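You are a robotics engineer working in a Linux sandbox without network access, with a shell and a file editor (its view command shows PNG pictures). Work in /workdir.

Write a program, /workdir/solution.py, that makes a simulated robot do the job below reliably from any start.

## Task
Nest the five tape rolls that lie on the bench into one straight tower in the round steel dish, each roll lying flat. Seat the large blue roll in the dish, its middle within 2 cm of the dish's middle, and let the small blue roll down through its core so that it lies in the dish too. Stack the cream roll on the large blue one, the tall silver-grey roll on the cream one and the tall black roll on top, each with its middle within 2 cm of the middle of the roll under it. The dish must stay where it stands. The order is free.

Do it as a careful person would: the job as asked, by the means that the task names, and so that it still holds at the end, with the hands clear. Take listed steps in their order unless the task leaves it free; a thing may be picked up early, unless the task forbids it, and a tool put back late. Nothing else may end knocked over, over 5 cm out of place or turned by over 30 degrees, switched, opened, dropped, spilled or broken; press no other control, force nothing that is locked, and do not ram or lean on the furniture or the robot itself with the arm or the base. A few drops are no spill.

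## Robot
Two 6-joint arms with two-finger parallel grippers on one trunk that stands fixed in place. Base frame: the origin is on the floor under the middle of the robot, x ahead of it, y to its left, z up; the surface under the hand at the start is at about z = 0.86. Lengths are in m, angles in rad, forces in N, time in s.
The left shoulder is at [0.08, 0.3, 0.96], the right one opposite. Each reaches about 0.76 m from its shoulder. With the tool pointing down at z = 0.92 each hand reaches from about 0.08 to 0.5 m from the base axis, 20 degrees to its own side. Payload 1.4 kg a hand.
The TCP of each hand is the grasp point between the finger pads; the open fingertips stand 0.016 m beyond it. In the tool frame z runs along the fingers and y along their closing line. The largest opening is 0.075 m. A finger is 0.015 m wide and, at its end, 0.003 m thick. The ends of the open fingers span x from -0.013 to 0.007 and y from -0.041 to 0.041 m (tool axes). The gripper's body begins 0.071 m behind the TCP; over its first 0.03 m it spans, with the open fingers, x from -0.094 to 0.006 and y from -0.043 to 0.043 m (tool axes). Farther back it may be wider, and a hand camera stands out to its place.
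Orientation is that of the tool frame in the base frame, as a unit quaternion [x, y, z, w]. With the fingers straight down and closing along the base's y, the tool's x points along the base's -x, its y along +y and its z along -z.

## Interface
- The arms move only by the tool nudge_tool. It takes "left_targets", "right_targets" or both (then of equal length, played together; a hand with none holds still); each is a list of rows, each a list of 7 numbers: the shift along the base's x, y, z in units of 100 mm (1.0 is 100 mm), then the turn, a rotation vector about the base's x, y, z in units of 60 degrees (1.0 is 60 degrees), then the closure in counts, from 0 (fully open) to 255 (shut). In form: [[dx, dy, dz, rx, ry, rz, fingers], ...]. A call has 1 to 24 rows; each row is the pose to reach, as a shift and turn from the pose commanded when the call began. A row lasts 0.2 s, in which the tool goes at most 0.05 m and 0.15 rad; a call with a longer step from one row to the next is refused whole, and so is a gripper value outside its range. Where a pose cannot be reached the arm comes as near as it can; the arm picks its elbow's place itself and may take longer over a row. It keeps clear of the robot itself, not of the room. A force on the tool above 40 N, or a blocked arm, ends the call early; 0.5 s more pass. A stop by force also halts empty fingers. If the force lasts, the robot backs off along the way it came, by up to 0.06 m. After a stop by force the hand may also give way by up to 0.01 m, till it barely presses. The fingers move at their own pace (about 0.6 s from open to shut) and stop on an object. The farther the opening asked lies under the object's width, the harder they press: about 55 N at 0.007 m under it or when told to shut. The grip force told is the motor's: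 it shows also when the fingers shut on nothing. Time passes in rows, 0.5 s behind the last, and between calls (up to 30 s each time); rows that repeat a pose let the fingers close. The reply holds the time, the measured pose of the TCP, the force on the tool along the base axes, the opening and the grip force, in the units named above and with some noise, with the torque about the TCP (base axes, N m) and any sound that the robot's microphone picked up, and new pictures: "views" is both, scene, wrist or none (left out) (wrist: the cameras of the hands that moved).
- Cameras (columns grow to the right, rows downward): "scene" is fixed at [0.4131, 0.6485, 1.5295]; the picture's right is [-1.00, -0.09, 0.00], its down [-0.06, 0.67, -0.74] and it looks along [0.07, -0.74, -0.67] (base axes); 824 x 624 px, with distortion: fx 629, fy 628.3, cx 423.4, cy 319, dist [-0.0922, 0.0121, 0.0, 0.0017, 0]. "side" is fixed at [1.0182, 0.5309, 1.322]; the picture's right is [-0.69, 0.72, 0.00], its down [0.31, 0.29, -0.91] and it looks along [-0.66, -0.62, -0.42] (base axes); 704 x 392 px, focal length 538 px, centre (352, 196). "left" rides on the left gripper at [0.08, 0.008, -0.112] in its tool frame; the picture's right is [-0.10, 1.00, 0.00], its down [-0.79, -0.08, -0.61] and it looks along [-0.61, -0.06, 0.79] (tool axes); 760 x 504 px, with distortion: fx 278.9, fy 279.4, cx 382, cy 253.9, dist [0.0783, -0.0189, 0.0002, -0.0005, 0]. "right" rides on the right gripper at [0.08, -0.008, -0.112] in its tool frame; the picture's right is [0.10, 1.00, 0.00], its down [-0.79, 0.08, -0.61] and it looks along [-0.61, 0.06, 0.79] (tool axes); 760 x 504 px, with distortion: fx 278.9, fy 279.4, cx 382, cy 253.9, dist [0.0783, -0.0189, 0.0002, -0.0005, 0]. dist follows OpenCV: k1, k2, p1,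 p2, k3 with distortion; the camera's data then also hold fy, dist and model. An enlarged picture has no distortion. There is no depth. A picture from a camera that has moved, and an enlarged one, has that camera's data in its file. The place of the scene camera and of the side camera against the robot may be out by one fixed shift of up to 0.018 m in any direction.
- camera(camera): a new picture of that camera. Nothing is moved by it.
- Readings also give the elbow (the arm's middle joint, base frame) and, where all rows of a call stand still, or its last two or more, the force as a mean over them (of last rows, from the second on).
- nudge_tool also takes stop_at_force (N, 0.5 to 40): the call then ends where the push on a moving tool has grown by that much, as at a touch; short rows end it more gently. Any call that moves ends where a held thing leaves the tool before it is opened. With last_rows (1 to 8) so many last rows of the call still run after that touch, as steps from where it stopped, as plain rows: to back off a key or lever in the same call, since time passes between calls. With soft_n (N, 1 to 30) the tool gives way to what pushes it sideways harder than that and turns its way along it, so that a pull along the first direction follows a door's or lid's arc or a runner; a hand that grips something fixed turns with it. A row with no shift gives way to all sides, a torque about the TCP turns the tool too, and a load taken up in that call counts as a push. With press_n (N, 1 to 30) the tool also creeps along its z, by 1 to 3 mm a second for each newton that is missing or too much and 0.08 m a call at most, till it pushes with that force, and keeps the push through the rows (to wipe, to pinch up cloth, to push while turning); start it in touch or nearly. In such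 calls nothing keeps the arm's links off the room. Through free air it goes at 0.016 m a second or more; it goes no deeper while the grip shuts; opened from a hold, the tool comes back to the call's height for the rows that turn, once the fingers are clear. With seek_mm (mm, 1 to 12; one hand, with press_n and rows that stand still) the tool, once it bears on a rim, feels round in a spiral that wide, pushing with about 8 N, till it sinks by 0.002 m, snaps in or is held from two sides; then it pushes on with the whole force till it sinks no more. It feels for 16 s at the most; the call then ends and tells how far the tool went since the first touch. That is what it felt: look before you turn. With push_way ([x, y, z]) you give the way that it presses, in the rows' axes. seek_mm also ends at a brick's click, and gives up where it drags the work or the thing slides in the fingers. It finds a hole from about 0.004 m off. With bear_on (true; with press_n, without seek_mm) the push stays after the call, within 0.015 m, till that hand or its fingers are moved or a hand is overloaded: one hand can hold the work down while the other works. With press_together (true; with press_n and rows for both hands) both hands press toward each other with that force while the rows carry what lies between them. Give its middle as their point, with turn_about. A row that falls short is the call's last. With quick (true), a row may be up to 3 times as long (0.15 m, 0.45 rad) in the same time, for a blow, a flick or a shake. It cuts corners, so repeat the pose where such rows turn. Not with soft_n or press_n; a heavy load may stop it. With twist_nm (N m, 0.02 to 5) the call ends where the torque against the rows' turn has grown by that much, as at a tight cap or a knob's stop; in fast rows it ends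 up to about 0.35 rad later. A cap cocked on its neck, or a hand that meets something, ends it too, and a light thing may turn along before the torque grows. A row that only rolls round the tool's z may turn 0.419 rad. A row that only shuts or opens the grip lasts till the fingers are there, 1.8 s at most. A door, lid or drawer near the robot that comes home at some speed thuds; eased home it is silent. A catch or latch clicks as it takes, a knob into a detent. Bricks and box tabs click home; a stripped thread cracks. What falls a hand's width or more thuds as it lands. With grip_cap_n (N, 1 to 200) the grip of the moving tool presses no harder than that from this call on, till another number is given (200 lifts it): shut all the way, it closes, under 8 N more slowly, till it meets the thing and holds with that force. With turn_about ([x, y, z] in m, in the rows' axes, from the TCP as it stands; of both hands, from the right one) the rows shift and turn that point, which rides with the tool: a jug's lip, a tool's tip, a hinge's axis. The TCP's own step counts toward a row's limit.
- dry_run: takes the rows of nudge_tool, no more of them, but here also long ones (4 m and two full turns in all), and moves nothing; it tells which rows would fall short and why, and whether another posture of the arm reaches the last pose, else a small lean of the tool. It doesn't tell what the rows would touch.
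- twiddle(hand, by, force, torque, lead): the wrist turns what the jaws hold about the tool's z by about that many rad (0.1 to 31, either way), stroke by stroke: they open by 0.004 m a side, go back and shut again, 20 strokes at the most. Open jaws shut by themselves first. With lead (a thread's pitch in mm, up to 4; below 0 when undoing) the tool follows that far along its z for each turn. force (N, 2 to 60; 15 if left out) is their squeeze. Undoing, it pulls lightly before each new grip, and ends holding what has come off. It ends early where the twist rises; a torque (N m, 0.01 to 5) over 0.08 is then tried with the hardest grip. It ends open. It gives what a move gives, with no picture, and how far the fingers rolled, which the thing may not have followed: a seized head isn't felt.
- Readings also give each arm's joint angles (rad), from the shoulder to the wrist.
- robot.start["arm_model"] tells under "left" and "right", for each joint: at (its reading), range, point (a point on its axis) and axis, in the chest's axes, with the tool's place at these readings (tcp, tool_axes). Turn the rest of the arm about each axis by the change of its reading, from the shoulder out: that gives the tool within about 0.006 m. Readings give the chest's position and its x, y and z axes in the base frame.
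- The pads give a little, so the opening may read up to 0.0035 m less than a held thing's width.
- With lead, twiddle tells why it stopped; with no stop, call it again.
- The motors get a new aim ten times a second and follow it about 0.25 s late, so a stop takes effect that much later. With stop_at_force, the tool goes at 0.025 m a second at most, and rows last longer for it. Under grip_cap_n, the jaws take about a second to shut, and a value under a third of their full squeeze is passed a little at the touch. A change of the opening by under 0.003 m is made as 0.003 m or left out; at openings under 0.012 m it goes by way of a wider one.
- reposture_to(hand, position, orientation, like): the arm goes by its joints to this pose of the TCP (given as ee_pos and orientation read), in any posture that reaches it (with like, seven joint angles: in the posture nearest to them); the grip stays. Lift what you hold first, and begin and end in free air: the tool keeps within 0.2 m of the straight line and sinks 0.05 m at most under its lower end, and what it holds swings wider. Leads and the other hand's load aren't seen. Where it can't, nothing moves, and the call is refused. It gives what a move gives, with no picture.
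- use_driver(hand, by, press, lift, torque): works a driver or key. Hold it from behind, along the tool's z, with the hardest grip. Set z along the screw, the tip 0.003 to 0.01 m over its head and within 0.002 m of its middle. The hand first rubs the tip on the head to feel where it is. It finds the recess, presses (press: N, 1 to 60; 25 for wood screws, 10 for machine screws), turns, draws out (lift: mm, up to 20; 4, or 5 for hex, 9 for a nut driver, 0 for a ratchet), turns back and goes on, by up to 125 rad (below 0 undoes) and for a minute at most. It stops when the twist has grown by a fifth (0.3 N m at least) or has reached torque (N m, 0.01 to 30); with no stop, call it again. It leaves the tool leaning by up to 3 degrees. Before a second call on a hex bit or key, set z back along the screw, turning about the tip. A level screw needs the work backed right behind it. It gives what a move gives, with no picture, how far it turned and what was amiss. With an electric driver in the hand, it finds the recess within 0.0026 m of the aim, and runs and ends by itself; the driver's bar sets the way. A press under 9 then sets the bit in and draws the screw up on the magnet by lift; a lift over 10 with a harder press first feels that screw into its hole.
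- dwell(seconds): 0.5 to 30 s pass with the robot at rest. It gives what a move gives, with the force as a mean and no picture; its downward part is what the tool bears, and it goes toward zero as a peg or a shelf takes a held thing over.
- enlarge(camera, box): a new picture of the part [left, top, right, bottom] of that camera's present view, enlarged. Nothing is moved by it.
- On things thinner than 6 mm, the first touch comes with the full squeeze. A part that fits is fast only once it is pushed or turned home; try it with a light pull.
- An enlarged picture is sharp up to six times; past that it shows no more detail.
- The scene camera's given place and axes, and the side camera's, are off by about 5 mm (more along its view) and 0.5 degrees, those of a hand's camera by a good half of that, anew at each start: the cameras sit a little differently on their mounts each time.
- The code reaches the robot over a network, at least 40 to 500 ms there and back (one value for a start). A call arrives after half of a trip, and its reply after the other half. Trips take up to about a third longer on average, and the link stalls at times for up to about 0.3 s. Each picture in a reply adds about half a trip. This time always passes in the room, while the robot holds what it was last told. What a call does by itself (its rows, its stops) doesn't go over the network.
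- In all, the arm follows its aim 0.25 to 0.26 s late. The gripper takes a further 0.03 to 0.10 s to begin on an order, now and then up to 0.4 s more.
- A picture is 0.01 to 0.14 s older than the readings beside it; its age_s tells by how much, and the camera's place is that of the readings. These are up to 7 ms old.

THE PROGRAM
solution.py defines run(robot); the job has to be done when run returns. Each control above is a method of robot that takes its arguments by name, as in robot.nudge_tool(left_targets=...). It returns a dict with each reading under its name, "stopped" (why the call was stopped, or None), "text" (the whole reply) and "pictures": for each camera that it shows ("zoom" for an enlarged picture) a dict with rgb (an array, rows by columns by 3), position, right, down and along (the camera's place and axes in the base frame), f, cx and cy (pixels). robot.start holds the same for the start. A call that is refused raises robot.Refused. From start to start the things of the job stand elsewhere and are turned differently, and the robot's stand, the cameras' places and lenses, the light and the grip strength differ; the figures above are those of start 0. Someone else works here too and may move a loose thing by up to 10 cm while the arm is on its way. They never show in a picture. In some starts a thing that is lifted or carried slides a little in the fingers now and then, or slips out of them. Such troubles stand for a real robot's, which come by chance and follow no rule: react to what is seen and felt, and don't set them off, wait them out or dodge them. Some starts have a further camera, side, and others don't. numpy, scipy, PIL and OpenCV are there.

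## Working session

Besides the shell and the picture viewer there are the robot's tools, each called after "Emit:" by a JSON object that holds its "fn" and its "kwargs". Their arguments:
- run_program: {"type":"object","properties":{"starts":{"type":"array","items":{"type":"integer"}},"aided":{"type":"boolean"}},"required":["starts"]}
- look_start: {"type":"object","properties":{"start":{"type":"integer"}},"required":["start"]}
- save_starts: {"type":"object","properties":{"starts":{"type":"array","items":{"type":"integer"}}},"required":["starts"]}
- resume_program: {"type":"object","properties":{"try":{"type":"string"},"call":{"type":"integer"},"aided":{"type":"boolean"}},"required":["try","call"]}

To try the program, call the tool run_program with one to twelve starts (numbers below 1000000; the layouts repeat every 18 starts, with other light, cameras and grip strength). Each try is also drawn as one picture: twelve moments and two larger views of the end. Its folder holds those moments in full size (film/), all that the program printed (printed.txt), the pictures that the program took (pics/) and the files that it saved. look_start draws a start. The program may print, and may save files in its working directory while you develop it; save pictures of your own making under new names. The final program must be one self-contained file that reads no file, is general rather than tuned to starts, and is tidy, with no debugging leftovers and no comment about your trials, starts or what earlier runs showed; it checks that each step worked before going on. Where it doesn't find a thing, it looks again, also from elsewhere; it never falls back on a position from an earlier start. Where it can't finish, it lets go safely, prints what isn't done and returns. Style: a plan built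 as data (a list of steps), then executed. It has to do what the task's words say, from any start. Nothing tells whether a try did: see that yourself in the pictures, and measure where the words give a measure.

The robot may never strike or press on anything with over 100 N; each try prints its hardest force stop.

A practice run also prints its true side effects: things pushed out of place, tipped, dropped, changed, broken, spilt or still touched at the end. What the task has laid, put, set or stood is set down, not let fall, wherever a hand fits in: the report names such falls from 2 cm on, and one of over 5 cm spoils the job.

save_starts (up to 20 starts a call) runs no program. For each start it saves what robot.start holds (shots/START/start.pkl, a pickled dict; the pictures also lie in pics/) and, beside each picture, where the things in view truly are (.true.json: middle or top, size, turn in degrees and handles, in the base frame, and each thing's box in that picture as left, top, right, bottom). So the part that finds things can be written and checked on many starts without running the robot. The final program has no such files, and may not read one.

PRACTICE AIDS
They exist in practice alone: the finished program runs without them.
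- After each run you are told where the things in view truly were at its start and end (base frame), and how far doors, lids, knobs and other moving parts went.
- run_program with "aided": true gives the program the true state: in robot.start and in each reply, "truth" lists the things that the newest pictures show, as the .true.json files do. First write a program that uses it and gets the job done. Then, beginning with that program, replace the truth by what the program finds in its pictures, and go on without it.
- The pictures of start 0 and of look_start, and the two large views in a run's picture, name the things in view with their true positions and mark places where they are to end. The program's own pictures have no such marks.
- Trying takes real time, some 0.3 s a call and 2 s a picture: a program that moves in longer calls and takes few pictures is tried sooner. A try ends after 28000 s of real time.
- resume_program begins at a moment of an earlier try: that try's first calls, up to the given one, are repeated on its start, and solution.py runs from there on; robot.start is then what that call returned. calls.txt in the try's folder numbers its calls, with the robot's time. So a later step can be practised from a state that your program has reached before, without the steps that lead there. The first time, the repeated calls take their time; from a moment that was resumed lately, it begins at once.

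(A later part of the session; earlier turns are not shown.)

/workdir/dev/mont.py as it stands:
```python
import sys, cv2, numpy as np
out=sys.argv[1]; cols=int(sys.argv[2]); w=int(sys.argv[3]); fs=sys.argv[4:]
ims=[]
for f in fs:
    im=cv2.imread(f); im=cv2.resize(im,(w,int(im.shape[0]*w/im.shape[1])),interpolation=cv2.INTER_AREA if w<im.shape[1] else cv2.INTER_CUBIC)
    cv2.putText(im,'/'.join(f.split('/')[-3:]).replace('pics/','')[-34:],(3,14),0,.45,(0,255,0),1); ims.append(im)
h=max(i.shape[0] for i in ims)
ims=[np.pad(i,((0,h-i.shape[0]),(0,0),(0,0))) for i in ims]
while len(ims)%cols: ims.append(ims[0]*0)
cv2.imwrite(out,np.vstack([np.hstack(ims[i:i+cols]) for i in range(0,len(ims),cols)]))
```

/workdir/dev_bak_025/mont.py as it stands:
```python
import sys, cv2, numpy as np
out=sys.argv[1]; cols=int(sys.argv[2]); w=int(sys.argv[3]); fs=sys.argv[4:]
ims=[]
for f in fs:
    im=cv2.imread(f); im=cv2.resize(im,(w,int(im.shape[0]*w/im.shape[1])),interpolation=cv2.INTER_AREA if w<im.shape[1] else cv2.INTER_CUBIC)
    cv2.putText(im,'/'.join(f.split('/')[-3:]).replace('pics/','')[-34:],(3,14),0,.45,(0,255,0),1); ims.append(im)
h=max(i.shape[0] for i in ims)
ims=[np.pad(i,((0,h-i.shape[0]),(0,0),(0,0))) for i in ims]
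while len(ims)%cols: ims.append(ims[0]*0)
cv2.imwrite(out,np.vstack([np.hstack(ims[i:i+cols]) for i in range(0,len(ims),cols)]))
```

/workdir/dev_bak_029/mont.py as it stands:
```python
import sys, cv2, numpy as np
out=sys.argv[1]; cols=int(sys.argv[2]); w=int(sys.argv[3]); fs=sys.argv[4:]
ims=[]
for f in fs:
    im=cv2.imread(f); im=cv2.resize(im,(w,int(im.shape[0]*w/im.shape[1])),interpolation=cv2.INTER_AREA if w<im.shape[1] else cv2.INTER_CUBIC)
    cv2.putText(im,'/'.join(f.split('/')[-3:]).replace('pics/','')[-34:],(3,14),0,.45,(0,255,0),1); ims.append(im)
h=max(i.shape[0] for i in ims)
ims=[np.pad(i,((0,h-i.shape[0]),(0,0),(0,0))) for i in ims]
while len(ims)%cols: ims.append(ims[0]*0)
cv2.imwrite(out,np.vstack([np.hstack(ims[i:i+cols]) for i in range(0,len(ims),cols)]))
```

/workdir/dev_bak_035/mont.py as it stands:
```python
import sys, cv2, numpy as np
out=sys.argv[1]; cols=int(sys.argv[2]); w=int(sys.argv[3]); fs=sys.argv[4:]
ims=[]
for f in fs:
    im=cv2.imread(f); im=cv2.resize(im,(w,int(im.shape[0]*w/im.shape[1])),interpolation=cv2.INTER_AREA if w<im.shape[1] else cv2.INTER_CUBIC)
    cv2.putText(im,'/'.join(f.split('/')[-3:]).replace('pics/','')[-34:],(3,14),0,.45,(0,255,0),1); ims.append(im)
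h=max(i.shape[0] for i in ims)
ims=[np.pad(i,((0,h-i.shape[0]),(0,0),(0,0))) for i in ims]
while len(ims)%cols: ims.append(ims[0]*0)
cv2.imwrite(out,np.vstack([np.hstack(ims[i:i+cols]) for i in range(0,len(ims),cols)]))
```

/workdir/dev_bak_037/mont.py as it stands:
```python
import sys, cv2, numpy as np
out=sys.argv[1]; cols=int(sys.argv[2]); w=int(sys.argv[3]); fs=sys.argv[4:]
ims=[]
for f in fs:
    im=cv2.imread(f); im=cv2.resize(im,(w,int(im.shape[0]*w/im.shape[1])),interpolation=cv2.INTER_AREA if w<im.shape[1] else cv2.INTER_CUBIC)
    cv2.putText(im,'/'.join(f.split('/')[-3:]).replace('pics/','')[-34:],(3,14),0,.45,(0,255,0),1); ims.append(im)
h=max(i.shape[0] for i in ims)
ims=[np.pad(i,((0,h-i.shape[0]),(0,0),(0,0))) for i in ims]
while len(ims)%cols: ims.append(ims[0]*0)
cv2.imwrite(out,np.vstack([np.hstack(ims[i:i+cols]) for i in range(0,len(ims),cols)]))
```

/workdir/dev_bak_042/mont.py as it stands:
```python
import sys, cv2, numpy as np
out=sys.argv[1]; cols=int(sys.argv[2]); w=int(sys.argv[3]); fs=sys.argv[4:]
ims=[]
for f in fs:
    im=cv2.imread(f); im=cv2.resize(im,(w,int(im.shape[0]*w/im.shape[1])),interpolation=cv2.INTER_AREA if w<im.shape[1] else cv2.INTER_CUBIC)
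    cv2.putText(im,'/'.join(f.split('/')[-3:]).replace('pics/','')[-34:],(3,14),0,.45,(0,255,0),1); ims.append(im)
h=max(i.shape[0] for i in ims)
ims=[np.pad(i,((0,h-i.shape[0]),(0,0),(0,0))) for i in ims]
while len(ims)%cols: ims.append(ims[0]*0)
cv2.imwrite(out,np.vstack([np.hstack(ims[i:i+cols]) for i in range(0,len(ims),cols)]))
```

View /tmp/m.png

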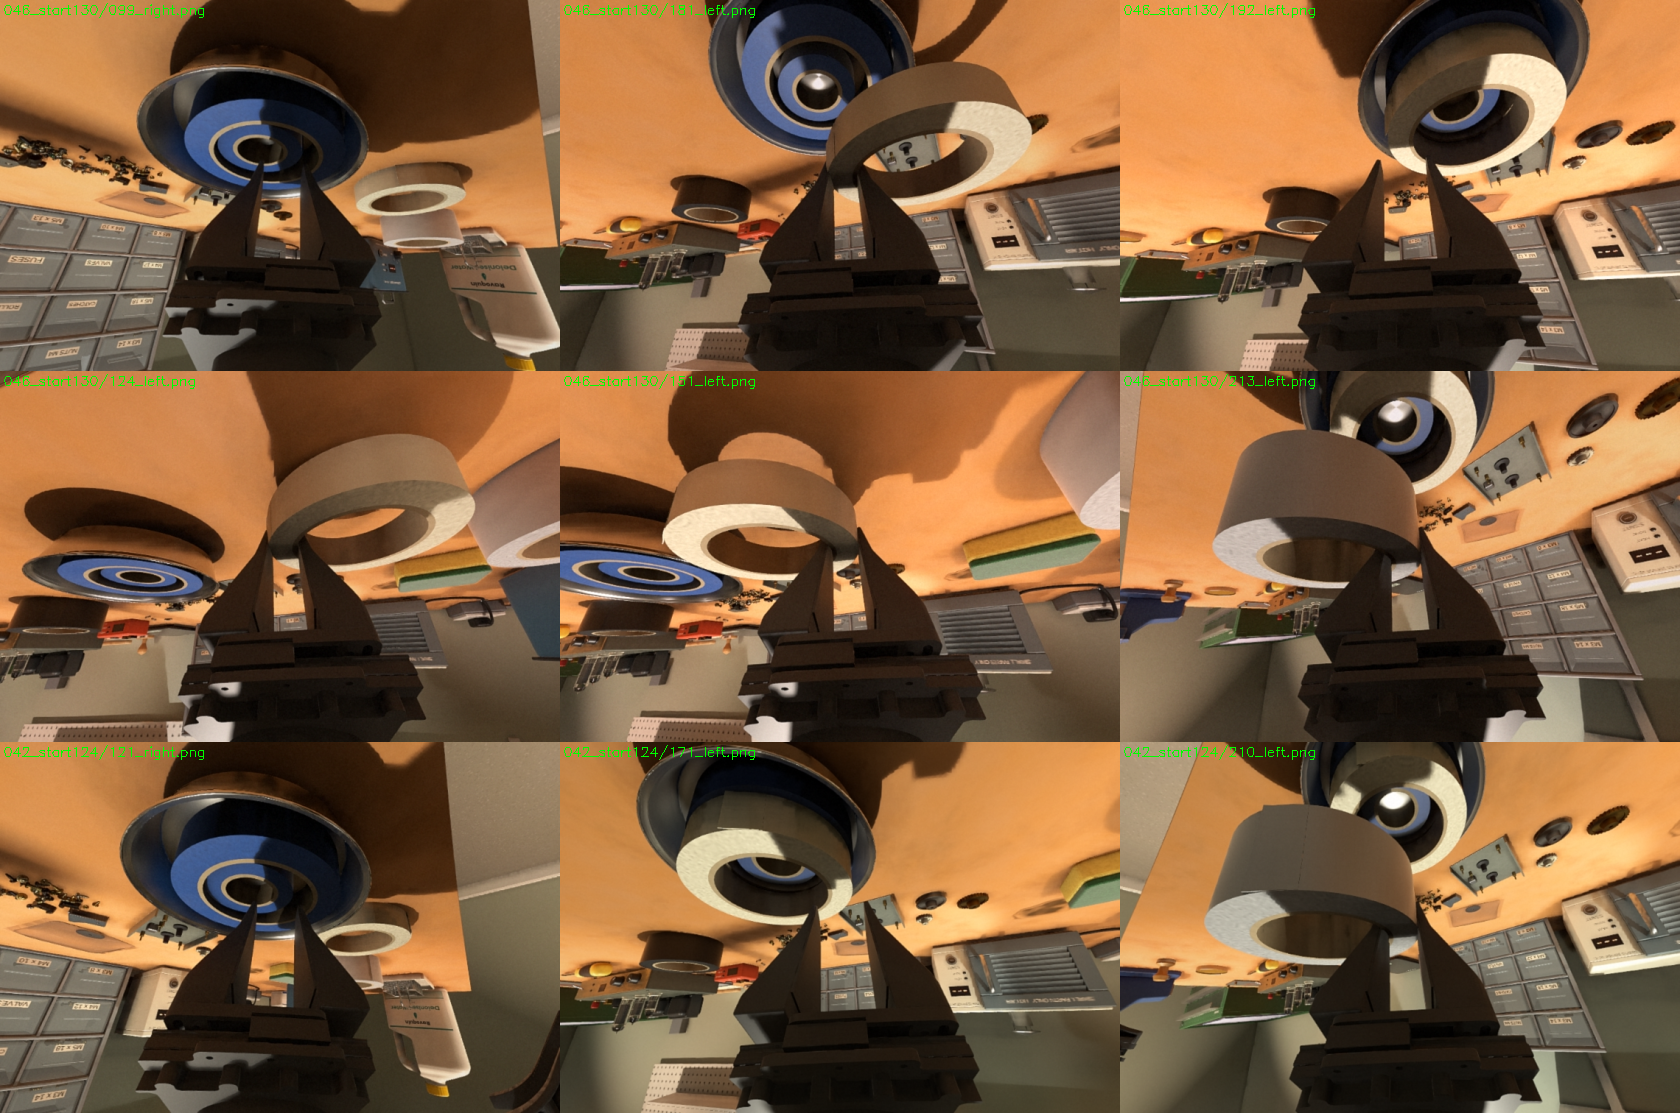

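Emit:
{"fn": "run_program", "kwargs": {"starts": [140,141,142,143,144,145,147,150,153,157,160,165]}}

```text
start 140: the program ran to its end; ended at 362 s after 168 calls; force stops 0; side effects: none; picture: runs/047_start140/film.png
truly, at the start (base frame, m): masking tape middle [0.523, -0.142, 0.872], turned -132.0 degrees; screw dish middle [0.564, 0.087, 0.881], turned 41.0 degrees; insulating tape middle [0.693, -0.155, 0.869], turned -63.0 degrees; masking tape middle [0.508, 0.271, 0.872], turned 7.0 degrees; duct tape middle [0.66, 0.33, 0.884], turned -90.0 degrees; duct tape middle [0.713, -0.306, 0.884], turned -147.0 degrees; sponge middle [0.76, 0.38, 0.876]; drive pulley middle [0.75, 0.185, 0.867], turned -90.0 degrees; felt oil applicator middle [0.53, -0.66, 0.886], turned -90.0 degrees; wire basket middle [0.585, 0.64, 0.897], turned -90.0 degrees; drip tray middle [0.585, 0.64, 0.868], turned -90.0 degrees; brass gear middle [0.78, 0.24, 0.866], turned -90.0 degrees; stripped tape transport middle [0.765, 0.1, 0.868], turned -87.0 degrees; 3 x 10 mm flange screw middle [0.785, -0.123, 0.863], turned 41.0 degrees; 3 x 8 mm tapping screw middle [0.767, -0.084, 0.862], turned 15.0 degrees; nylon pinion middle [0.81, 0.175, 0.866], turned -90.0 degrees
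truly, at the end (base frame, m): masking tape middle [0.565, 0.092, 0.886], turned -112.0 degrees; screw dish middle [0.564, 0.087, 0.881], turned 41.0 degrees; insulating tape middle [0.571, 0.089, 0.883], turned -42.0 degrees; masking tape middle [0.565, 0.087, 0.911], turned -21.0 degrees; duct tape middle [0.564, 0.084, 0.948], turned -105.0 degrees; duct tape middle [0.565, 0.087, 0.996], turned -96.0 degrees
truly, parts that move: input selector turns from -55 (shut) to 55 (open) degrees: -55 at the start, -55 to -55 on the way, -55 at the end; bath lid turns from 0 (shut) to 100 (open) degrees: -0 at the start, -0 to -0 on the way, -0 at the end; bath timer turns from -45 (shut) to 45 (open) degrees: 0 at the start, 0 to 0 on the way, 0 at the end; bath start key slides from 0 (shut) to 2 (open) mm: -0 at the start, -0 to -0 on the way, -0 at the end; outer nylon roller turns from 0 (shut) to 360 (open) degrees: 0 at the start, 0 to 0 on the way, 0 at the end
The tower stands in the dish.

start 141: the program ran to its end; ended at 358 s after 179 calls; force stops 0; side effects: none; picture: runs/047_start141/film.png
truly, at the start (base frame, m): masking tape middle [0.491, -0.175, 0.872], turned 6.0 degrees; screw dish middle [0.471, 0.006, 0.881], turned 69.0 degrees; insulating tape middle [0.644, -0.048, 0.869], turned -29.0 degrees; masking tape middle [0.482, 0.179, 0.872], turned 90.0 degrees; duct tape middle [0.548, 0.342, 0.884], turned -82.0 degrees; duct tape middle [0.684, -0.396, 0.884], turned 21.0 degrees; sponge middle [0.71, 0.33, 0.876]; wire basket middle [0.535, 0.59, 0.897], turned -90.0 degrees; drip tray middle [0.535, 0.59, 0.868], turned -90.0 degrees; drive pulley middle [0.7, 0.135, 0.867], turned -90.0 degrees; brass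 gear middle [0.73, 0.19, 0.866], turned -90.0 degrees; 3 x 10 mm flange screw middle [0.735, -0.173, 0.863], turned 41.0 degrees; push rivet middle [0.724, -0.144, 0.863], turned -37.0 degrees; 3 x 8 mm flange screw middle [0.724, -0.132, 0.863], turned 158.0 degrees; bath start key middle [0.698, 0.515, 0.901], slid to -0.0 (shut 0.0, open 0.002); thin panel nut middle [0.739, -0.148, 0.861], turned -72.0 degrees
truly, at the end (base frame, m): masking tape middle [0.473, 0.001, 0.886], turned 37.0 degrees; screw dish middle [0.471, 0.006, 0.881], turned 69.0 degrees; insulating tape middle [0.473, 0.008, 0.883], turned -15.0 degrees; masking tape middle [0.472, 0.003, 0.911], turned 82.0 degrees; duct tape middle [0.472, 0.003, 0.948], turned -108.0 degrees; duct tape middle [0.474, 0.007, 0.996], turned 68.0 degrees; wire basket middle [0.535, 0.59, 0.897], turned -90.0 degrees; drip tray middle [0.535, 0.59, 0.868], turned -90.0 degrees
truly, parts that move: bath start key slides from 0 (shut) to 2 (open) mm: -0 at the start, -0 to -0 on the way, -0 at the end; joint cross turns from -40 (shut) to 40 (open) degrees: -30.9 at the start, -30.9 to -30.9 on the way, -30.9 at the end; joint yoke turns from -40 (shut) to 40 (open) degrees: 2.2 at the start, 2.2 to 2.2 on the way, 2.2 at the end; bath timer turns from -45 (shut) to 45 (open) degrees: 0 at the start, 0 to 0 on the way, 0 at the end; bath lid turns from 0 (shut) to 100 (open) degrees: -0 at the start, -0 to -0 on the way, -0 at the end; test key slides from 0 (shut) to 2 (open) mm: -0 at the start, -0 to -0 on the way, -0 at the end; outer nylon roller turns from 0 (shut) to 360 (open) degrees: 0 at the start, 0 to 0 on the way, 0 at the end
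Setback: the large blue roll isn't where it was.
The tower stands in the dish.

start 142: the program ran to its end; ended at 410 s after 199 calls; force stops 0; side effects: none; picture: runs/047_start142/film.png
truly, at the start (base frame, m): masking tape middle [0.404, -0.255, 0.872], turned 55.0 degrees; screw dish middle [0.413, 0.069, 0.881], turned -17.0 degrees; insulating tape middle [0.483, -0.085, 0.869], turned -2.0 degrees; masking tape middle [0.401, 0.231, 0.872], turned -90.0 degrees; duct tape middle [0.478, 0.393, 0.884], turned -61.0 degrees; duct tape middle [0.568, -0.261, 0.884], turned -39.0 degrees; sponge middle [0.61, 0.38, 0.876]; drive pulley middle [0.6, 0.185, 0.867], turned -90.0 degrees; brass gear middle [0.63, 0.24, 0.866], turned -90.0 degrees; nylon pinion middle [0.66, 0.175, 0.866], turned -90.0 degrees; stripped tape transport middle [0.615, 0.1, 0.868], turned -87.0 degrees; push rivet middle [0.624, -0.094, 0.863], turned -37.0 degrees; 2.5 x 4 mm tapping screw middle [0.631, -0.099, 0.863], turned -90.0 degrees; 2.5 x 4 mm tapping screw middle [0.624, -0.09, 0.863], turned -90.0 degrees; 3 x 8 mm tapping screw middle [0.617, -0.084, 0.862], turned 15.0 degrees; 2.5 x 4 mm tapping screw middle [0.629, -0.094, 0.863], turned -91.0 degrees
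truly, at the end (base frame, m): masking tape middle [0.409, 0.066, 0.886], turned 100.0 degrees; screw dish middle [0.413, 0.069, 0.881], turned -17.0 degrees; masking tape middle [0.414, 0.062, 0.911], turned -114.0 degrees; duct tape middle [0.415, 0.06, 0.948], turned -111.0 degrees; duct tape middle [0.414, 0.065, 0.996], turned 15.0 degrees; drive pulley middle [0.6, 0.185, 0.867], turned -90.0 degrees; sponge middle [0.61, 0.38, 0.876]; brass gear middle [0.63, 0.24, 0.866], turned -90.0 degrees; wire basket middle [0.435, 0.64, 0.897], turned -90.0 degrees; felt oil applicator middle [0.38, -0.66, 0.886], turned -90.0 degrees; drip tray middle [0.435, 0.64, 0.868], turned -90.0 degrees; 3 x 10 mm flange screw middle [0.635, -0.123, 0.863], turned 41.0 degrees; stripped tape transport middle [0.615, 0.1, 0.868], turned -87.0 degrees; 3 x 8 mm tapping screw middle [0.617, -0.084, 0.862], turned 15.0 degrees; push rivet middle [0.624, -0.094, 0.863], turned -37.0 degrees; 3 x 8 mm tapping screw middle [0.602, -0.055, 0.862], turned -12.0 degrees
truly, parts that move: input selector turns from -55 (shut) to 55 (open) degrees: -55 at the start, -55 to -55 on the way, -55 at the end; bath start key slides from 0 (shut) to 2 (open) mm: -0 at the start, -0 to -0 on the way, -0 at the end; bath lid turns from 0 (shut) to 100 (open) degrees: -0 at the start, -0 to -0 on the way, -0 at the end; joint cross turns from -40 (shut) to 40 (open) degrees: -30.9 at the start, -30.9 to -30.9 on the way, -30.9 at the end; joint yoke turns from -40 (shut) to 40 (open) degrees: 2.2 at the start, 2.2 to 2.2 on the way, 2.2 at the end; bath timer turns from -45 (shut) to 45 (open) degrees: 0 at the start, 0 to 0 on the way, 0 at the end
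The tower stands in the dish.

start 143: the program ran to its end; ended at 339 s after 161 calls; force stops 0; side effects: none; picture: runs/047_start143/film.png
truly, at the start (base frame, m): masking tape middle [0.462, -0.255, 0.872], turned 172.0 degrees; screw dish middle [0.491, 0.01, 0.881], turned 19.0 degrees; insulating tape middle [0.643, -0.167, 0.869], turned -5.0 degrees; masking tape middle [0.464, 0.214, 0.872], turned -94.0 degrees; duct tape middle [0.61, 0.28, 0.884], turned -90.0 degrees; duct tape middle [0.62, -0.343, 0.884], turned -168.0 degrees; sponge middle [0.71, 0.33, 0.876]; wire basket middle [0.535, 0.59, 0.897], turned -90.0 degrees; drip tray middle [0.535, 0.59, 0.868], turned -90.0 degrees; drive pulley middle [0.7, 0.135, 0.867], turned -90.0 degrees; brass gear middle [0.73, 0.19, 0.866], turned -90.0 degrees; bath start key middle [0.698, 0.515, 0.901], slid to -0.0 (shut 0.0, open 0.002); nylon pinion middle [0.76, 0.125, 0.866], turned -90.0 degrees; stripped tape transport middle [0.715, 0.05, 0.868], turned -87.0 degrees; bath timer middle [0.692, 0.61, 0.895], turned to 0.0 degrees (shut -45.0, open 45.0); felt oil applicator middle [0.48, -0.71, 0.886], turned -90.0 degrees
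truly, at the end (base frame, m): masking tape middle [0.492, 0.005, 0.886], turned -157.0 degrees; screw dish middle [0.491, 0.01, 0.881], turned 19.0 degrees; insulating tape middle [0.495, 0.012, 0.883], turned 25.0 degrees; masking tape middle [0.493, 0.005, 0.911], turned -97.0 degrees; duct tape middle [0.493, 0.007, 0.948], turned -117.0 degrees; duct tape middle [0.491, 0.008, 0.996], turned -130.0 degrees; wire basket middle [0.535, 0.59, 0.897], turned -90.0 degrees; drip tray middle [0.535, 0.59, 0.868], turned -90.0 degrees
truly, parts that move: bath start key slides from 0 (shut) to 2 (open) mm: -0 at the start, -0 to -0 on the way, -0 at the end; bath timer turns from -45 (shut) to 45 (open) degrees: 0 at the start, 0 to 0 on the way, 0 at the end; bath lid turns from 0 (shut) to 100 (open) degrees: -0 at the start, -0 to -0 on the way, -0 at the end
The tower stands in the dish.

start 144: the program ran to its end; ended at 553 s after 252 calls; force stops 0; side effects: none; picture: runs/047_start144/film.png
truly, at the start (base frame, m): masking tape middle [0.469, -0.22, 0.872], turned -84.0 degrees; screw dish middle [0.529, 0.066, 0.881], turned -74.0 degrees; insulating tape middle [0.649, -0.248, 0.869], turned -144.0 degrees; masking tape middle [0.466, 0.264, 0.872], turned -89.0 degrees; duct tape middle [0.61, 0.28, 0.884], turned -90.0 degrees; duct tape middle [0.542, -0.375, 0.884], turned -81.0 degrees; 3 x 10 mm flange screw middle [0.735, -0.173, 0.863], turned 41.0 degrees; push rivet middle [0.724, -0.144, 0.863], turned -37.0 degrees; 3 x 8 mm flange screw middle [0.724, -0.132, 0.863], turned 158.0 degrees; 3 x 8 mm tapping screw middle [0.744, -0.18, 0.862], turned -37.0 degrees; wire basket middle [0.535, 0.59, 0.897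], turned -90.0 degrees; drip tray middle [0.535, 0.59, 0.868], turned -90.0 degrees; thin panel nut middle [0.739, -0.148, 0.861], turned -72.0 degrees; 3.5 x 8 mm mushroom head screw middle [0.749, -0.153, 0.863], turned -58.0 degrees; 3.5 x 10 mm tapping screw middle [0.717, -0.079, 0.862], turned 167.0 degrees; 3 x 8 mm tapping screw middle [0.746, -0.13, 0.862], turned -34.0 degrees
truly, at the end (base frame, m): masking tape middle [0.533, 0.062, 0.886], turned -60.0 degrees; screw dish middle [0.529, 0.065, 0.881], turned -74.0 degrees; insulating tape middle [0.535, 0.068, 0.883], turned -80.0 degrees; masking tape middle [0.534, 0.063, 0.911], turned -100.0 degrees; duct tape middle [0.533, 0.063, 0.948], turned -115.0 degrees; duct tape middle [0.534, 0.069, 0.996], turned -27.0 degrees; wire basket middle [0.535, 0.59, 0.897], turned -90.0 degrees; drip tray middle [0.535, 0.59, 0.868], turned -90.0 degrees
truly, parts that move: bath start key slides from 0 (shut) to 2 (open) mm: -0 at the start, -0 to -0 on the way, -0 at the end; bath timer turns from -45 (shut) to 45 (open) degrees: 0 at the start, 0 to 0 on the way, 0 at the end; bath lid turns from 0 (shut) to 100 (open) degrees: -0 at the start, -0 to -0 on the way, -0 at the end
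Setback: the right hand can't reach there with its hold on the small blue roll.
Setback: the right hand can't reach there with its hold on the small blue roll.
The tower stands in the dish.

start 145: the program ran to its end; ended at 431 s after 208 calls; force stops 0; side effects: none; picture: runs/047_start145/film.png
truly, at the start (base frame, m): masking tape middle [0.477, -0.072, 0.872], turned -84.0 degrees; screw dish middle [0.518, 0.163, 0.881], turned -17.0 degrees; insulating tape middle [0.618, -0.034, 0.869], turned -98.0 degrees; masking tape middle [0.475, 0.326, 0.872], turned -4.0 degrees; duct tape middle [0.61, 0.38, 0.884], turned -90.0 degrees; duct tape middle [0.517, -0.343, 0.884], turned 82.0 degrees; drive pulley middle [0.7, 0.235, 0.867], turned -90.0 degrees; felt oil applicator middle [0.48, -0.61, 0.886], turned -90.0 degrees; brass gear middle [0.73, 0.29, 0.866], turned -90.0 degrees; sponge middle [0.71, 0.43, 0.876]; stripped tape transport middle [0.715, 0.15, 0.868], turned -87.0 degrees; input selector middle [0.725, -0.47, 0.891], turned to -55.0 degrees (shut -55.0, open 55.0); nylon pinion middle [0.76, 0.225, 0.866], turned -90.0 degrees; flat screwdriver middle [0.675, -0.58, 0.875], turned -87.0 degrees; 3 x 6 mm tapping screw middle [0.708, 0.064, 0.862], turned -98.0 degrees; 3 x 8 mm tapping screw middle [0.702, 0.052, 0.862], turned 169.0 degrees
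truly, at the end (base frame, m): masking tape middle [0.514, 0.164, 0.886], turned -82.0 degrees; screw dish middle [0.518, 0.163, 0.881], turned -17.0 degrees; insulating tape middle [0.521, 0.163, 0.883], turned -71.0 degrees; masking tape middle [0.522, 0.159, 0.911], turned -42.0 degrees; duct tape middle [0.525, 0.16, 0.948], turned -120.0 degrees; duct tape middle [0.532, 0.162, 0.996], turned 156.0 degrees; felt oil applicator middle [0.48, -0.61, 0.886], turned -90.0 degrees
truly, parts that move: input selector turns from -55 (shut) to 55 (open) degrees: -55 at the start, -55 to -55 on the way, -55 at the end; volume knob turns from -135 (shut) to 135 (open) degrees: -135 at the start, -135 to -135 on the way, -135 at the end; bath start key slides from 0 (shut) to 2 (open) mm: -0 at the start, -0 to -0 on the way, -0 at the end; bath lid turns from 0 (shut) to 100 (open) degrees: -0 at the start, -0 to -0 on the way, -0 at the end; bath timer turns from -45 (shut) to 45 (open) degrees: 0 at the start, 0 to 0 on the way, 0 at the end
Setback: the cream roll isn't where it was.
The tower stands in the dish.

start 147: the program ran to its end; ended at 436 s after 205 calls; force stops 0; side effects: none; picture: runs/047_start147/film.png
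truly, at the start (base frame, m): masking tape middle [0.511, -0.157, 0.872], turned 46.0 degrees; screw dish middle [0.542, 0.09, 0.881], turned -135.0 degrees; insulating tape middle [0.666, -0.198, 0.869], turned -105.0 degrees; masking tape middle [0.502, 0.315, 0.872], turned -18.0 degrees; duct tape middle [0.66, 0.33, 0.884], turned -90.0 degrees; duct tape middle [0.592, -0.315, 0.884], turned 8.0 degrees; sponge middle [0.76, 0.38, 0.876]; drive pulley middle [0.75, 0.185, 0.867], turned -90.0 degrees; felt oil applicator middle [0.53, -0.66, 0.886], turned -90.0 degrees; wire basket middle [0.585, 0.64, 0.897], turned -90.0 degrees; drip tray middle [0.585, 0.64, 0.868], turned -90.0 degrees; brass gear middle [0.78, 0.24, 0.866], turned -90.0 degrees; stripped tape transport middle [0.765, 0.1, 0.868], turned -87.0 degrees; 3 x 10 mm flange screw middle [0.785, -0.123, 0.863], turned 41.0 degrees; 3 x 8 mm tapping screw middle [0.767, -0.084, 0.862], turned 15.0 degrees; push rivet middle [0.774, -0.094, 0.863], turned -37.0 degrees
truly, at the end (base frame, m): masking tape middle [0.542, 0.095, 0.886], turned 68.0 degrees; screw dish middle [0.542, 0.09, 0.881], turned -135.0 degrees; insulating tape middle [0.547, 0.09, 0.883], turned -87.0 degrees; masking tape middle [0.543, 0.089, 0.911], turned -53.0 degrees; duct tape middle [0.544, 0.087, 0.948], turned -114.0 degrees; duct tape middle [0.546, 0.091, 0.996], turned 61.0 degrees
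truly, parts that move: input selector turns from -55 (shut) to 55 (open) degrees: -55 at the start, -55 to -55 on the way, -55 at the end; bath start key slides from 0 (shut) to 2 (open) mm: -0 at the start, -0 to -0 on the way, -0 at the end; bath lid turns from 0 (shut) to 100 (open) degrees: -0 at the start, -0 to -0 on the way, -0 at the end; bath timer turns from -45 (shut) to 45 (open) degrees: 0 at the start, 0 to 0 on the way, 0 at the end; joint yoke turns from -40 (shut) to 40 (open) degrees: 2.2 at the start, 2.2 to 2.2 on the way, 2.2 at the end
Setback: the large blue roll isn't where it was.
Setback: the right arm was stopped: stopped in row 9 (right hand): the held thing left the tool; the commanded pose is now the measured one.
The tower stands in the dish.

start 150: the program ran to its end; ended at 415 s after 198 calls; force stops 0; side effects: none; picture: runs/047_start150/film.png
truly, at the start (base frame, m): masking tape middle [0.448, -0.143, 0.872], turned 174.0 degrees; screw dish middle [0.511, 0.123, 0.881], turned 5.0 degrees; insulating tape middle [0.496, -0.026, 0.869], turned -171.0 degrees; masking tape middle [0.455, 0.336, 0.872], turned 141.0 degrees; duct tape middle [0.61, 0.38, 0.884], turned -90.0 degrees; duct tape middle [0.605, -0.323, 0.884], turned -129.0 degrees; felt oil applicator middle [0.48, -0.61, 0.886], turned -90.0 degrees; input selector middle [0.725, -0.47, 0.891], turned to -55.0 degrees (shut -55.0, open 55.0); flat screwdriver middle [0.675, -0.58, 0.875], turned -87.0 degrees; tin of oiled felt middle [0.58, -0.655, 0.866], turned -90.0 degrees; drive pulley middle [0.7, 0.235, 0.867], turned -90.0 degrees; volume knob middle [0.725, -0.535, 0.891], turned to -135.0 degrees (shut -135.0, open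 135.0); 3 x 10 mm flange screw middle [0.735, -0.073, 0.863], turned 41.0 degrees; 3 x 8 mm tapping screw middle [0.744, -0.08, 0.862], turned -37.0 degrees; push rivet middle [0.724, -0.044, 0.863], turned -37.0 degrees; 3 x 8 mm tapping screw middle [0.717, -0.034, 0.862], turned 15.0 degrees
truly, at the end (base frame, m): masking tape middle [0.514, 0.118, 0.886], turned -169.0 degrees; screw dish middle [0.511, 0.122, 0.881], turned 5.0 degrees; insulating tape middle [0.514, 0.123, 0.883], turned -151.0 degrees; masking tape middle [0.513, 0.116, 0.911], turned 127.0 degrees; duct tape middle [0.513, 0.117, 0.948], turned -121.0 degrees; duct tape middle [0.515, 0.119, 0.996], turned -69.0 degrees; felt oil applicator middle [0.48, -0.61, 0.886], turned -90.0 degrees
truly, parts that move: input selector turns from -55 (shut) to 55 (open) degrees: -55 at the start, -55 to -55 on the way, -55 at the end; volume knob turns from -135 (shut) to 135 (open) degrees: -135 at the start, -135 to -135 on the way, -135 at the end; bath start key slides from 0 (shut) to 2 (open) mm: -0 at the start, -0 to -0 on the way, -0 at the end; bath timer turns from -45 (shut) to 45 (open) degrees: 0 at the start, 0 to 0 on the way, 0 at the end; bath lid turns from 0 (shut) to 100 (open) degrees: -0 at the start, -0 to -0 on the way, -0 at the end; test key slides from 0 (shut) to 2 (open) mm: -0 at the start, -0 to -0 on the way, -0 at the end; outer nylon roller turns from 0 (shut) to 360 (open) degrees: 0 at the start, 0 to 0 on the way, 0 at the end; joint yoke turns from -40 (shut) to 40 (open) degrees: 2.2 at the start, 2.2 to 2.2 on the way, 2.2 at the end
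Setback: the small blue roll isn't where it was.
The tower stands in the dish.

start 153: the program ran to its end; ended at 384 s after 185 calls; force stops 0; side effects: none; picture: runs/047_start153/film.png
truly, at the start (base frame, m): masking tape middle [0.395, -0.149, 0.872], turned 174.0 degrees; screw dish middle [0.495, 0.034, 0.881], turned 86.0 degrees; insulating tape middle [0.546, -0.22, 0.869], turned 146.0 degrees; masking tape middle [0.473, 0.23, 0.872], turned -89.0 degrees; duct tape middle [0.48, 0.38, 0.884], turned 127.0 degrees; duct tape middle [0.597, -0.354, 0.884], turned 59.0 degrees; push rivet middle [0.674, -0.094, 0.863], turned -37.0 degrees; 3 x 8 mm tapping screw middle [0.667, -0.084, 0.862], turned 15.0 degrees; 2.5 x 4 mm tapping screw middle [0.681, -0.099, 0.863], turned -90.0 degrees; 3 x 8 mm flange screw middle [0.674, -0.082, 0.863], turned 158.0 degrees; input selector middle [0.675, -0.52, 0.891], turned to -55.0 degrees (shut -55.0, open 55.0); 3 x 8 mm tapping screw middle [0.652, -0.055, 0.862], turned -12.0 degrees; thin panel nut middle [0.689, -0.098, 0.861], turned -72.0 degrees; 3 x 4 mm tapping screw middle [0.672, -0.071, 0.863], turned -90.0 degrees; 2.5 x 8 mm tapping screw middle [0.686, -0.09, 0.863], turned -49.0 degrees; felt oil applicator middle [0.43, -0.66, 0.886], turned -90.0 degrees
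truly, at the end (base frame, m): masking tape middle [0.498, 0.029, 0.886], turned -166.0 degrees; screw dish middle [0.495, 0.034, 0.881], turned 86.0 degrees; insulating tape middle [0.496, 0.035, 0.883], turned 167.0 degrees; masking tape middle [0.501, 0.03, 0.911], turned -101.0 degrees; duct tape middle [0.501, 0.031, 0.948], turned 103.0 degrees; duct tape middle [0.5, 0.033, 0.996], turned 109.0 degrees; wire basket middle [0.485, 0.64, 0.897], turned -90.0 degrees; drip tray middle [0.485, 0.64, 0.868], turned -90.0 degrees; sponge middle [0.66, 0.38, 0.876]; felt oil applicator middle [0.43, -0.66, 0.886], turned -90.0 degrees; drive pulley middle [0.65, 0.185, 0.867], turned -90.0 degrees
truly, parts that move: input selector turns from -55 (shut) to 55 (open) degrees: -55 at the start, -55 to -55 on the way, -55 at the end; joint cross turns from -40 (shut) to 40 (open) degrees: -30.9 at the start, -30.9 to -30.9 on the way, -30.9 at the end; joint yoke turns from -40 (shut) to 40 (open) degrees: 2.2 at the start, 2.2 to 2.2 on the way, 2.2 at the end; bath start key slides from 0 (shut) to 2 (open) mm: -0 at the start, -0 to -0 on the way, -0 at the end; bath timer turns from -45 (shut) to 45 (open) degrees: 0 at the start, 0 to 0 on the way, 0 at the end; bath lid turns from 0 (shut) to 100 (open) degrees: -0 at the start, -0 to -0 on the way, -0 at the end; outer nylon roller turns from 0 (shut) to 360 (open) degrees: 0 at the start, 0 to 0 on the way, 0 at the end
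Setback: the left arm was stopped: stopped in row 9 (left hand): the held thing left the tool; the commanded pose is now the measured one.
The tower stands in the dish.

start 157: the program ran to its end; ended at 417 s after 177 calls; force stops 0; side effects: none; picture: runs/047_start157/film.png
truly, at the start (base frame, m): masking tape middle [0.459, -0.126, 0.872], turned -86.0 degrees; screw dish middle [0.411, 0.07, 0.881], turned -3.0 degrees; insulating tape middle [0.594, -0.195, 0.869], turned -72.0 degrees; masking tape middle [0.36, 0.24, 0.872], turned 8.0 degrees; duct tape middle [0.438, 0.394, 0.884], turned 157.0 degrees; duct tape middle [0.565, -0.37, 0.884], turned 169.0 degrees; sponge middle [0.61, 0.38, 0.876]; brass gear middle [0.63, 0.24, 0.866], turned -90.0 degrees; drive pulley middle [0.6, 0.185, 0.867], turned -90.0 degrees; nylon pinion middle [0.66, 0.175, 0.866], turned -90.0 degrees; stripped tape transport middle [0.615, 0.1, 0.868], turned -87.0 degrees; bath start key middle [0.598, 0.565, 0.901], slid to -0.0 (shut 0.0, open 0.002); push rivet middle [0.624, -0.094, 0.863], turned -37.0 degrees; 2.5 x 4 mm tapping screw middle [0.631, -0.099, 0.863], turned -90.0 degrees; 2.5 x 4 mm tapping screw middle [0.624, -0.09, 0.863], turned -90.0 degrees; 3 x 8 mm tapping screw middle [0.617, -0.084, 0.862], turned 15.0 degrees
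truly, at the end (base frame, m): masking tape middle [0.415, 0.067, 0.886], turned -57.0 degrees; screw dish middle [0.411, 0.07, 0.881], turned -2.0 degrees; insulating tape middle [0.411, 0.073, 0.883], turned -41.0 degrees; masking tape middle [0.414, 0.067, 0.911], turned 6.0 degrees; duct tape middle [0.414, 0.069, 0.948], turned 118.0 degrees; duct tape middle [0.419, 0.068, 0.996], turned -105.0 degrees; drive pulley middle [0.6, 0.185, 0.867], turned -90.0 degrees; sponge middle [0.61, 0.38, 0.876]; brass gear middle [0.63, 0.24, 0.866], turned -90.0 degrees; wire basket middle [0.435, 0.64, 0.897], turned -90.0 degrees; drip tray middle [0.435, 0.64, 0.868], turned -90.0 degrees; felt oil applicator middle [0.38, -0.66, 0.886], turned -90.0 degrees; stripped tape transport middle [0.615, 0.1, 0.868], turned -87.0 degrees; nylon pinion middle [0.66, 0.175, 0.866], turned -90.0 degrees; bath start key middle [0.598, 0.565, 0.901], slid to -0.0 (shut 0.0, open 0.002)
truly, parts that move: bath start key slides from 0 (shut) to 2 (open) mm: -0 at the start, -0 to -0 on the way, -0 at the end; input selector turns from -55 (shut) to 55 (open) degrees: -55 at the start, -55 to -55 on the way, -55 at the end; outer nylon roller turns from 0 (shut) to 360 (open) degrees: 0 at the start, 0 to 0 on the way, 0 at the end; bath lid turns from 0 (shut) to 100 (open) degrees: -0 at the start, -0 to -0 on the way, -0 at the end; bath timer turns from -45 (shut) to 45 (open) degrees: 0 at the start, 0 to 0 on the way, 0 at the end; test key slides from 0 (shut) to 2 (open) mm: -0 at the start, -0 to -0 on the way, -0 at the end; joint yoke turns from -40 (shut) to 40 (open) degrees: 2.2 at the start, 2.2 to 2.2 on the way, 2.2 at the end
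Setback: the large blue roll isn't where it was.
The tower stands in the dish.

start 160: the program ran to its end; ended at 344 s after 175 calls; force stops 0; side effects: none; picture: runs/047_start160/film.png
truly, at the start (base frame, m): masking tape middle [0.405, -0.258, 0.872], turned 56.0 degrees; screw dish middle [0.413, 0.069, 0.881], turned -17.0 degrees; insulating tape middle [0.483, -0.085, 0.869], turned -2.0 degrees; masking tape middle [0.401, 0.229, 0.872], turned -90.0 degrees; duct tape middle [0.478, 0.393, 0.884], turned -61.0 degrees; duct tape middle [0.568, -0.261, 0.884], turned -39.0 degrees; sponge middle [0.61, 0.38, 0.876]; drive pulley middle [0.6, 0.185, 0.867], turned -90.0 degrees; brass gear middle [0.63, 0.24, 0.866], turned -90.0 degrees; nylon pinion middle [0.66, 0.175, 0.866], turned -90.0 degrees; 3 x 10 mm flange screw middle [0.635, -0.123, 0.863], turned 41.0 degrees; stripped tape transport middle [0.615, 0.1, 0.868], turned -87.0 degrees; 3 x 8 mm tapping screw middle [0.644, -0.13, 0.862], turned -37.0 degrees; push rivet middle [0.624, -0.094, 0.863], turned -37.0 degrees; 2.5 x 4 mm tapping screw middle [0.624, -0.09, 0.863], turned -90.0 degrees; 3 x 8 mm tapping screw middle [0.617, -0.084, 0.862], turned 15.0 degrees
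truly, at the end (base frame, m): masking tape middle [0.416, 0.065, 0.886], turned 92.0 degrees; screw dish middle [0.413, 0.069, 0.881], turned -17.0 degrees; insulating tape middle [0.414, 0.068, 0.883], turned 27.0 degrees; masking tape middle [0.418, 0.063, 0.911], turned -99.0 degrees; duct tape middle [0.417, 0.061, 0.948], turned -108.0 degrees; duct tape middle [0.414, 0.065, 0.996], turned -7.0 degrees; sponge middle [0.61, 0.38, 0.876]; drive pulley middle [0.6, 0.185, 0.867], turned -90.0 degrees; brass gear middle [0.63, 0.24, 0.866], turned -90.0 degrees; wire basket middle [0.435, 0.64, 0.897], turned -90.0 degrees; drip tray middle [0.435, 0.64, 0.868], turned -90.0 degrees; felt oil applicator middle [0.38, -0.66, 0.886], turned -90.0 degrees; stripped tape transport middle [0.615, 0.1, 0.868], turned -87.0 degrees; 3 x 10 mm flange screw middle [0.635, -0.123, 0.863], turned 41.0 degrees; push rivet middle [0.624, -0.094, 0.863], turned -37.0 degrees; nylon pinion middle [0.66, 0.175, 0.866], turned -90.0 degrees
truly, parts that move: input selector turns from -55 (shut) to 55 (open) degrees: -55 at the start, -55 to -55 on the way, -55 at the end; bath start key slides from 0 (shut) to 2 (open) mm: -0 at the start, -0 to -0 on the way, -0 at the end; bath lid turns from 0 (shut) to 100 (open) degrees: -0 at the start, -0 to -0 on the way, -0 at the end; bath timer turns from -45 (shut) to 45 (open) degrees: 0 at the start, 0 to 0 on the way, 0 at the end; test key slides from 0 (shut) to 2 (open) mm: -0 at the start, -0 to -0 on the way, -0 at the end; outer nylon roller turns from 0 (shut) to 360 (open) degrees: 0 at the start, 0 to 0 on the way, 0 at the end
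Setback: the small blue roll isn't where it was.
The tower stands in the dish.

start 165: the program ran to its end; ended at 421 s after 169 calls; force stops 0; side effects: none; picture: runs/047_start165/film.png
truly, at the start (base frame, m): masking tape middle [0.511, -0.157, 0.872], turned 46.0 degrees; screw dish middle [0.542, 0.09, 0.881], turned -135.0 degrees; insulating tape middle [0.666, -0.198, 0.869], turned -105.0 degrees; masking tape middle [0.502, 0.315, 0.872], turned -18.0 degrees; duct tape middle [0.66, 0.33, 0.884], turned -90.0 degrees; duct tape middle [0.592, -0.315, 0.884], turned 8.0 degrees; drive pulley middle [0.75, 0.185, 0.867], turned -90.0 degrees; sponge middle [0.76, 0.38, 0.876]; felt oil applicator middle [0.53, -0.66, 0.886], turned -90.0 degrees; wire basket middle [0.585, 0.64, 0.897], turned -90.0 degrees; brass gear middle [0.78, 0.24, 0.866], turned -90.0 degrees; drip tray middle [0.585, 0.64, 0.868], turned -90.0 degrees; stripped tape transport middle [0.765, 0.1, 0.868], turned -87.0 degrees; 3 x 10 mm flange screw middle [0.785, -0.123, 0.863], turned 41.0 degrees; 3 x 8 mm tapping screw middle [0.767, -0.084, 0.862], turned 15.0 degrees; push rivet middle [0.774, -0.094, 0.863], turned -37.0 degrees
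truly, at the end (base frame, m): masking tape middle [0.541, 0.096, 0.886], turned 65.0 degrees; screw dish middle [0.542, 0.09, 0.881], turned -135.0 degrees; insulating tape middle [0.548, 0.095, 0.883], turned -82.0 degrees; masking tape middle [0.543, 0.091, 0.911], turned -42.0 degrees; duct tape middle [0.548, 0.089, 0.948], turned -133.0 degrees; duct tape middle [0.547, 0.095, 0.996], turned 30.0 degrees
truly, parts that move: input selector turns from -55 (shut) to 55 (open) degrees: -55 at the start, -55 to -55 on the way, -55 at the end; bath start key slides from 0 (shut) to 2 (open) mm: -0 at the start, -0 to -0 on the way, -0 at the end; bath lid turns from 0 (shut) to 100 (open) degrees: -0 at the start, -0 to -0 on the way, -0 at the end; bath timer turns from -45 (shut) to 45 (open) degrees: 0 at the start, 0 to 0 on the way, 0 at the end; volume knob turns from -135 (shut) to 135 (open) degrees: -135 at the start, -135 to -135 on the way, -135 at the end
The tower stands in the dish.
```

```bash
cd /workdir; cat > /tmp/o.py <<'E'
import numpy as np
# blue, dish, small, cream, grey, black (true end positions), dish at the start
R={128:[(.543,.046),(.54,.049),(.543,.052),(.543,.047),(.543,.046),(.542,.047),(.54,.05)],
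129:[(.54,.095),(.542,.09),(.545,.091),(.543,.089),(.544,.089),(.55,.092),(.542,.09)],
130:[(.436,.054),(.44,.05),None,(.44,.052),(.438,.049),(.436,.044),(.44,.05)],
131:[(.542,.012),(.539,.015),(.546,.019),(.543,.011),(.542,.012),(.543,.016),(.539,.015)],
132:[(.509,.117),(.51,.122),(.513,.122),(.51,.117),(.51,.118),(.51,.121),(.511,.123)],
133:[(.494,-.02),(.497,-.024),(.497,-.022),(.496,-.024),(.497,-.025),(.505,-.022),(.497,-.024)],
134:[(.511,.004),(.513,-.001),(.514,0),(.514,.001),(.513,-.003),(.511,-.004),(.513,-.001)],
135:[(.496,.03),(.495,.034),(.494,.037),(.499,.032),(.498,.03),(.497,.037),(.495,.034)],
136:[(.542,.122),(.543,.121),(.549,.119),(.543,.121),(.543,.118),(.549,.117),(.543,.119)],
137:[(.524,-.041),(.528,-.044),(.53,-.045),(.534,-.038),(.531,-.042),(.528,-.041),(.529,-.044)],
138:[(.418,.076),(.422,.072),(.424,.072),(.418,.073),(.422,.069),(.421,.072),(.422,.072)],
139:[(.406,.073),(.411,.07),(.412,.071),(.408,.073),(.409,.073),(.403,.073),(.411,.07)],
140:[(.565,.092),(.564,.087),(.571,.089),(.565,.087),(.564,.084),(.565,.087),(.564,.087)],
141:[(.473,.001),(.471,.006),(.473,.008),(.472,.003),(.472,.003),(.474,.007),(.471,.006)],
142:[(.409,.066),(.413,.069),None,(.414,.062),(.415,.06),(.414,.065),(.413,.069)],
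143:[(.492,.005),(.491,.01),(.495,.012),(.493,.005),(.493,.007),(.491,.008),(.491,.01)],
144:[(.533,.062),(.529,.065),(.535,.068),(.534,.063),(.533,.063),(.534,.069),(.529,.066)],
145:[(.514,.164),(.518,.163),(.521,.163),(.522,.159),(.525,.16),(.532,.162),(.518,.163)],
147:[(.542,.095),(.542,.09),(.547,.09),(.543,.089),(.544,.087),(.546,.091),(.542,.09)],
150:[(.514,.118),(.511,.122),(.514,.123),(.513,.116),(.513,.117),(.515,.119),(.511,.123)],
153:[(.498,.029),(.495,.034),(.496,.035),(.501,.03),(.501,.031),(.5,.033),(.495,.034)],
157:[(.415,.067),(.411,.07),(.411,.073),(.414,.067),(.414,.069),(.419,.068),(.411,.07)],
160:[(.416,.065),(.413,.069),(.414,.068),(.418,.063),(.417,.061),(.414,.065),(.413,.069)],
165:[(.541,.096),(.542,.09),(.548,.095),(.543,.091),(.548,.089),(.547,.095),(.542,.09)]}
d=lambda a,b:1000*np.hypot(a[0]-b[0],a[1]-b[1])
T=np.array([[d(b,D),d(c,b),d(g,c),d(k,g),d(D,D0)] for b,D,s,c,g,k,D0 in R.values()])
print('max mm blue-dish, cream-blue, grey-cream, black-grey, dish moved',T.max(0).round(1))
E
python3 /tmp/o.py; F=""; for s in 140 141 142 143 144 145 147 150 153 157 160 165; do F="$F $(ls runs/047_start$s/pics/*zoom.png | tail -2 | head -1)"; done; python3 dev/mont.py /tmp/m.png 4 400 $F; for s in 142 147 153; do echo $s; ls runs/047_start$s/pics/*.png | xargs -n1 basename | grep -v zoom | tr '\n' ' '; echo; done
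```

```text
max mm blue-dish, cream-blue, grey-cream, black-grey, dish moved [ 6.1 10.4  5.7  8.5  2. ]
142
000_left.png 000_right.png 000_scene.png 000_side.png 007_scene.png 010_side.png 016_scene.png 018_side.png 021_left.png 025_scene.png 032_right.png 036_right.png 037_right.png 038_right.png 040_right.png 042_right.png 047_right.png 048_right.png 050_right.png 051_right.png 052_right.png 054_right.png 055_right.png 056_right.png 058_right.png 066_right.png 070_scene.png 077_side.png 086_left.png 090_left.png 091_left.png 092_left.png 093_left.png 095_left.png 097_left.png 101_left.png 102_left.png 104_left.png 105_left.png 106_left.png 107_left.png 108_left.png 110_left.png 117_left.png 120_scene.png 126_side.png 135_left.png 136_left.png 137_left.png 138_left.png 140_left.png 142_left.png 146_left.png 147_left.png 148_left.png 149_left.png 150_left.png 151_left.png 156_left.png 160_scene.png 165_side.png 173_left.png 174_left.png 175_left.png 176_left.png 177_left.png 178_left.png 180_left.png 184_left.png 185_left.png 186_left.png 187_left.png 189_left.png 193_left.png 197_scene.png 201_side.png 207_right.png 208_right.png 210_right.png 211_right.png 213_right.png 216_right.png 217_right.png 219_right.png 220_right.png 221_right.png 222_right.png 226_right.png 231_scene.png 234_side.png 
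147
000_left.png 000_right.png 000_scene.png 000_side.png 007_scene.png 017_left.png 021_left.png 025_scene.png 036_right.png 040_right.png 042_right.png 043_right.png 044_right.png 046_right.png 048_right.png 054_scene.png 065_right.png 066_right.png 067_right.png 069_right.png 070_right.png 071_right.png 073_right.png 075_right.png 080_right.png 081_right.png 082_right.png 084_right.png 085_right.png 086_right.png 087_right.png 095_right.png 100_scene.png 111_right.png 112_right.png 113_right.png 114_right.png 116_right.png 118_right.png 122_right.png 123_right.png 124_right.png 125_right.png 126_right.png 128_right.png 129_right.png 130_right.png 137_right.png 142_scene.png 151_left.png 153_left.png 154_left.png 155_left.png 156_left.png 157_left.png 159_left.png 163_left.png 164_left.png 165_left.png 166_left.png 168_left.png 169_left.png 173_left.png 177_scene.png 184_left.png 185_left.png 187_left.png 188_left.png 189_left.png 191_left.png 196_left.png 197_left.png 198_left.png 199_left.png 200_left.png 201_left.png 206_left.png 209_scene.png 215_right.png 216_right.png 217_right.png 218_right.png 219_right.png 221_right.png 223_right.png 226_right.png 227_right.png 228_right.png 230_right.png 231_right.png 232_right.png 236_right.png 241_scene.png 
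153
000_left.png 000_right.png 000_scene.png 000_side.png 006_scene.png 016_right.png 020_right.png 021_right.png 022_right.png 024_right.png 026_right.png 031_right.png 032_right.png 034_right.png 035_right.png 036_right.png 038_right.png 039_right.png 040_right.png 048_right.png 054_scene.png 064_right.png 066_right.png 067_right.png 068_right.png 070_right.png 072_right.png 077_right.png 078_right.png 079_right.png 081_right.png 082_right.png 083_right.png 084_right.png 092_right.png 096_scene.png 106_left.png 109_left.png 111_left.png 112_left.png 113_left.png 115_left.png 120_left.png 122_left.png 123_left.png 124_left.png 125_left.png 126_left.png 131_left.png 135_scene.png 142_left.png 143_left.png 145_left.png 146_left.png 148_left.png 154_scene.png 162_left.png 163_left.png 165_left.png 166_left.png 167_left.png 169_left.png 173_left.png 174_left.png 175_left.png 176_left.png 177_left.png 178_left.png 179_left.png 184_left.png 187_scene.png 193_right.png 194_right.png 195_right.png 196_right.png 198_right.png 200_right.png 203_right.png 204_right.png 206_right.png 207_right.png 208_right.png 209_right.png 210_right.png 214_right.png 219_scene.png 
```

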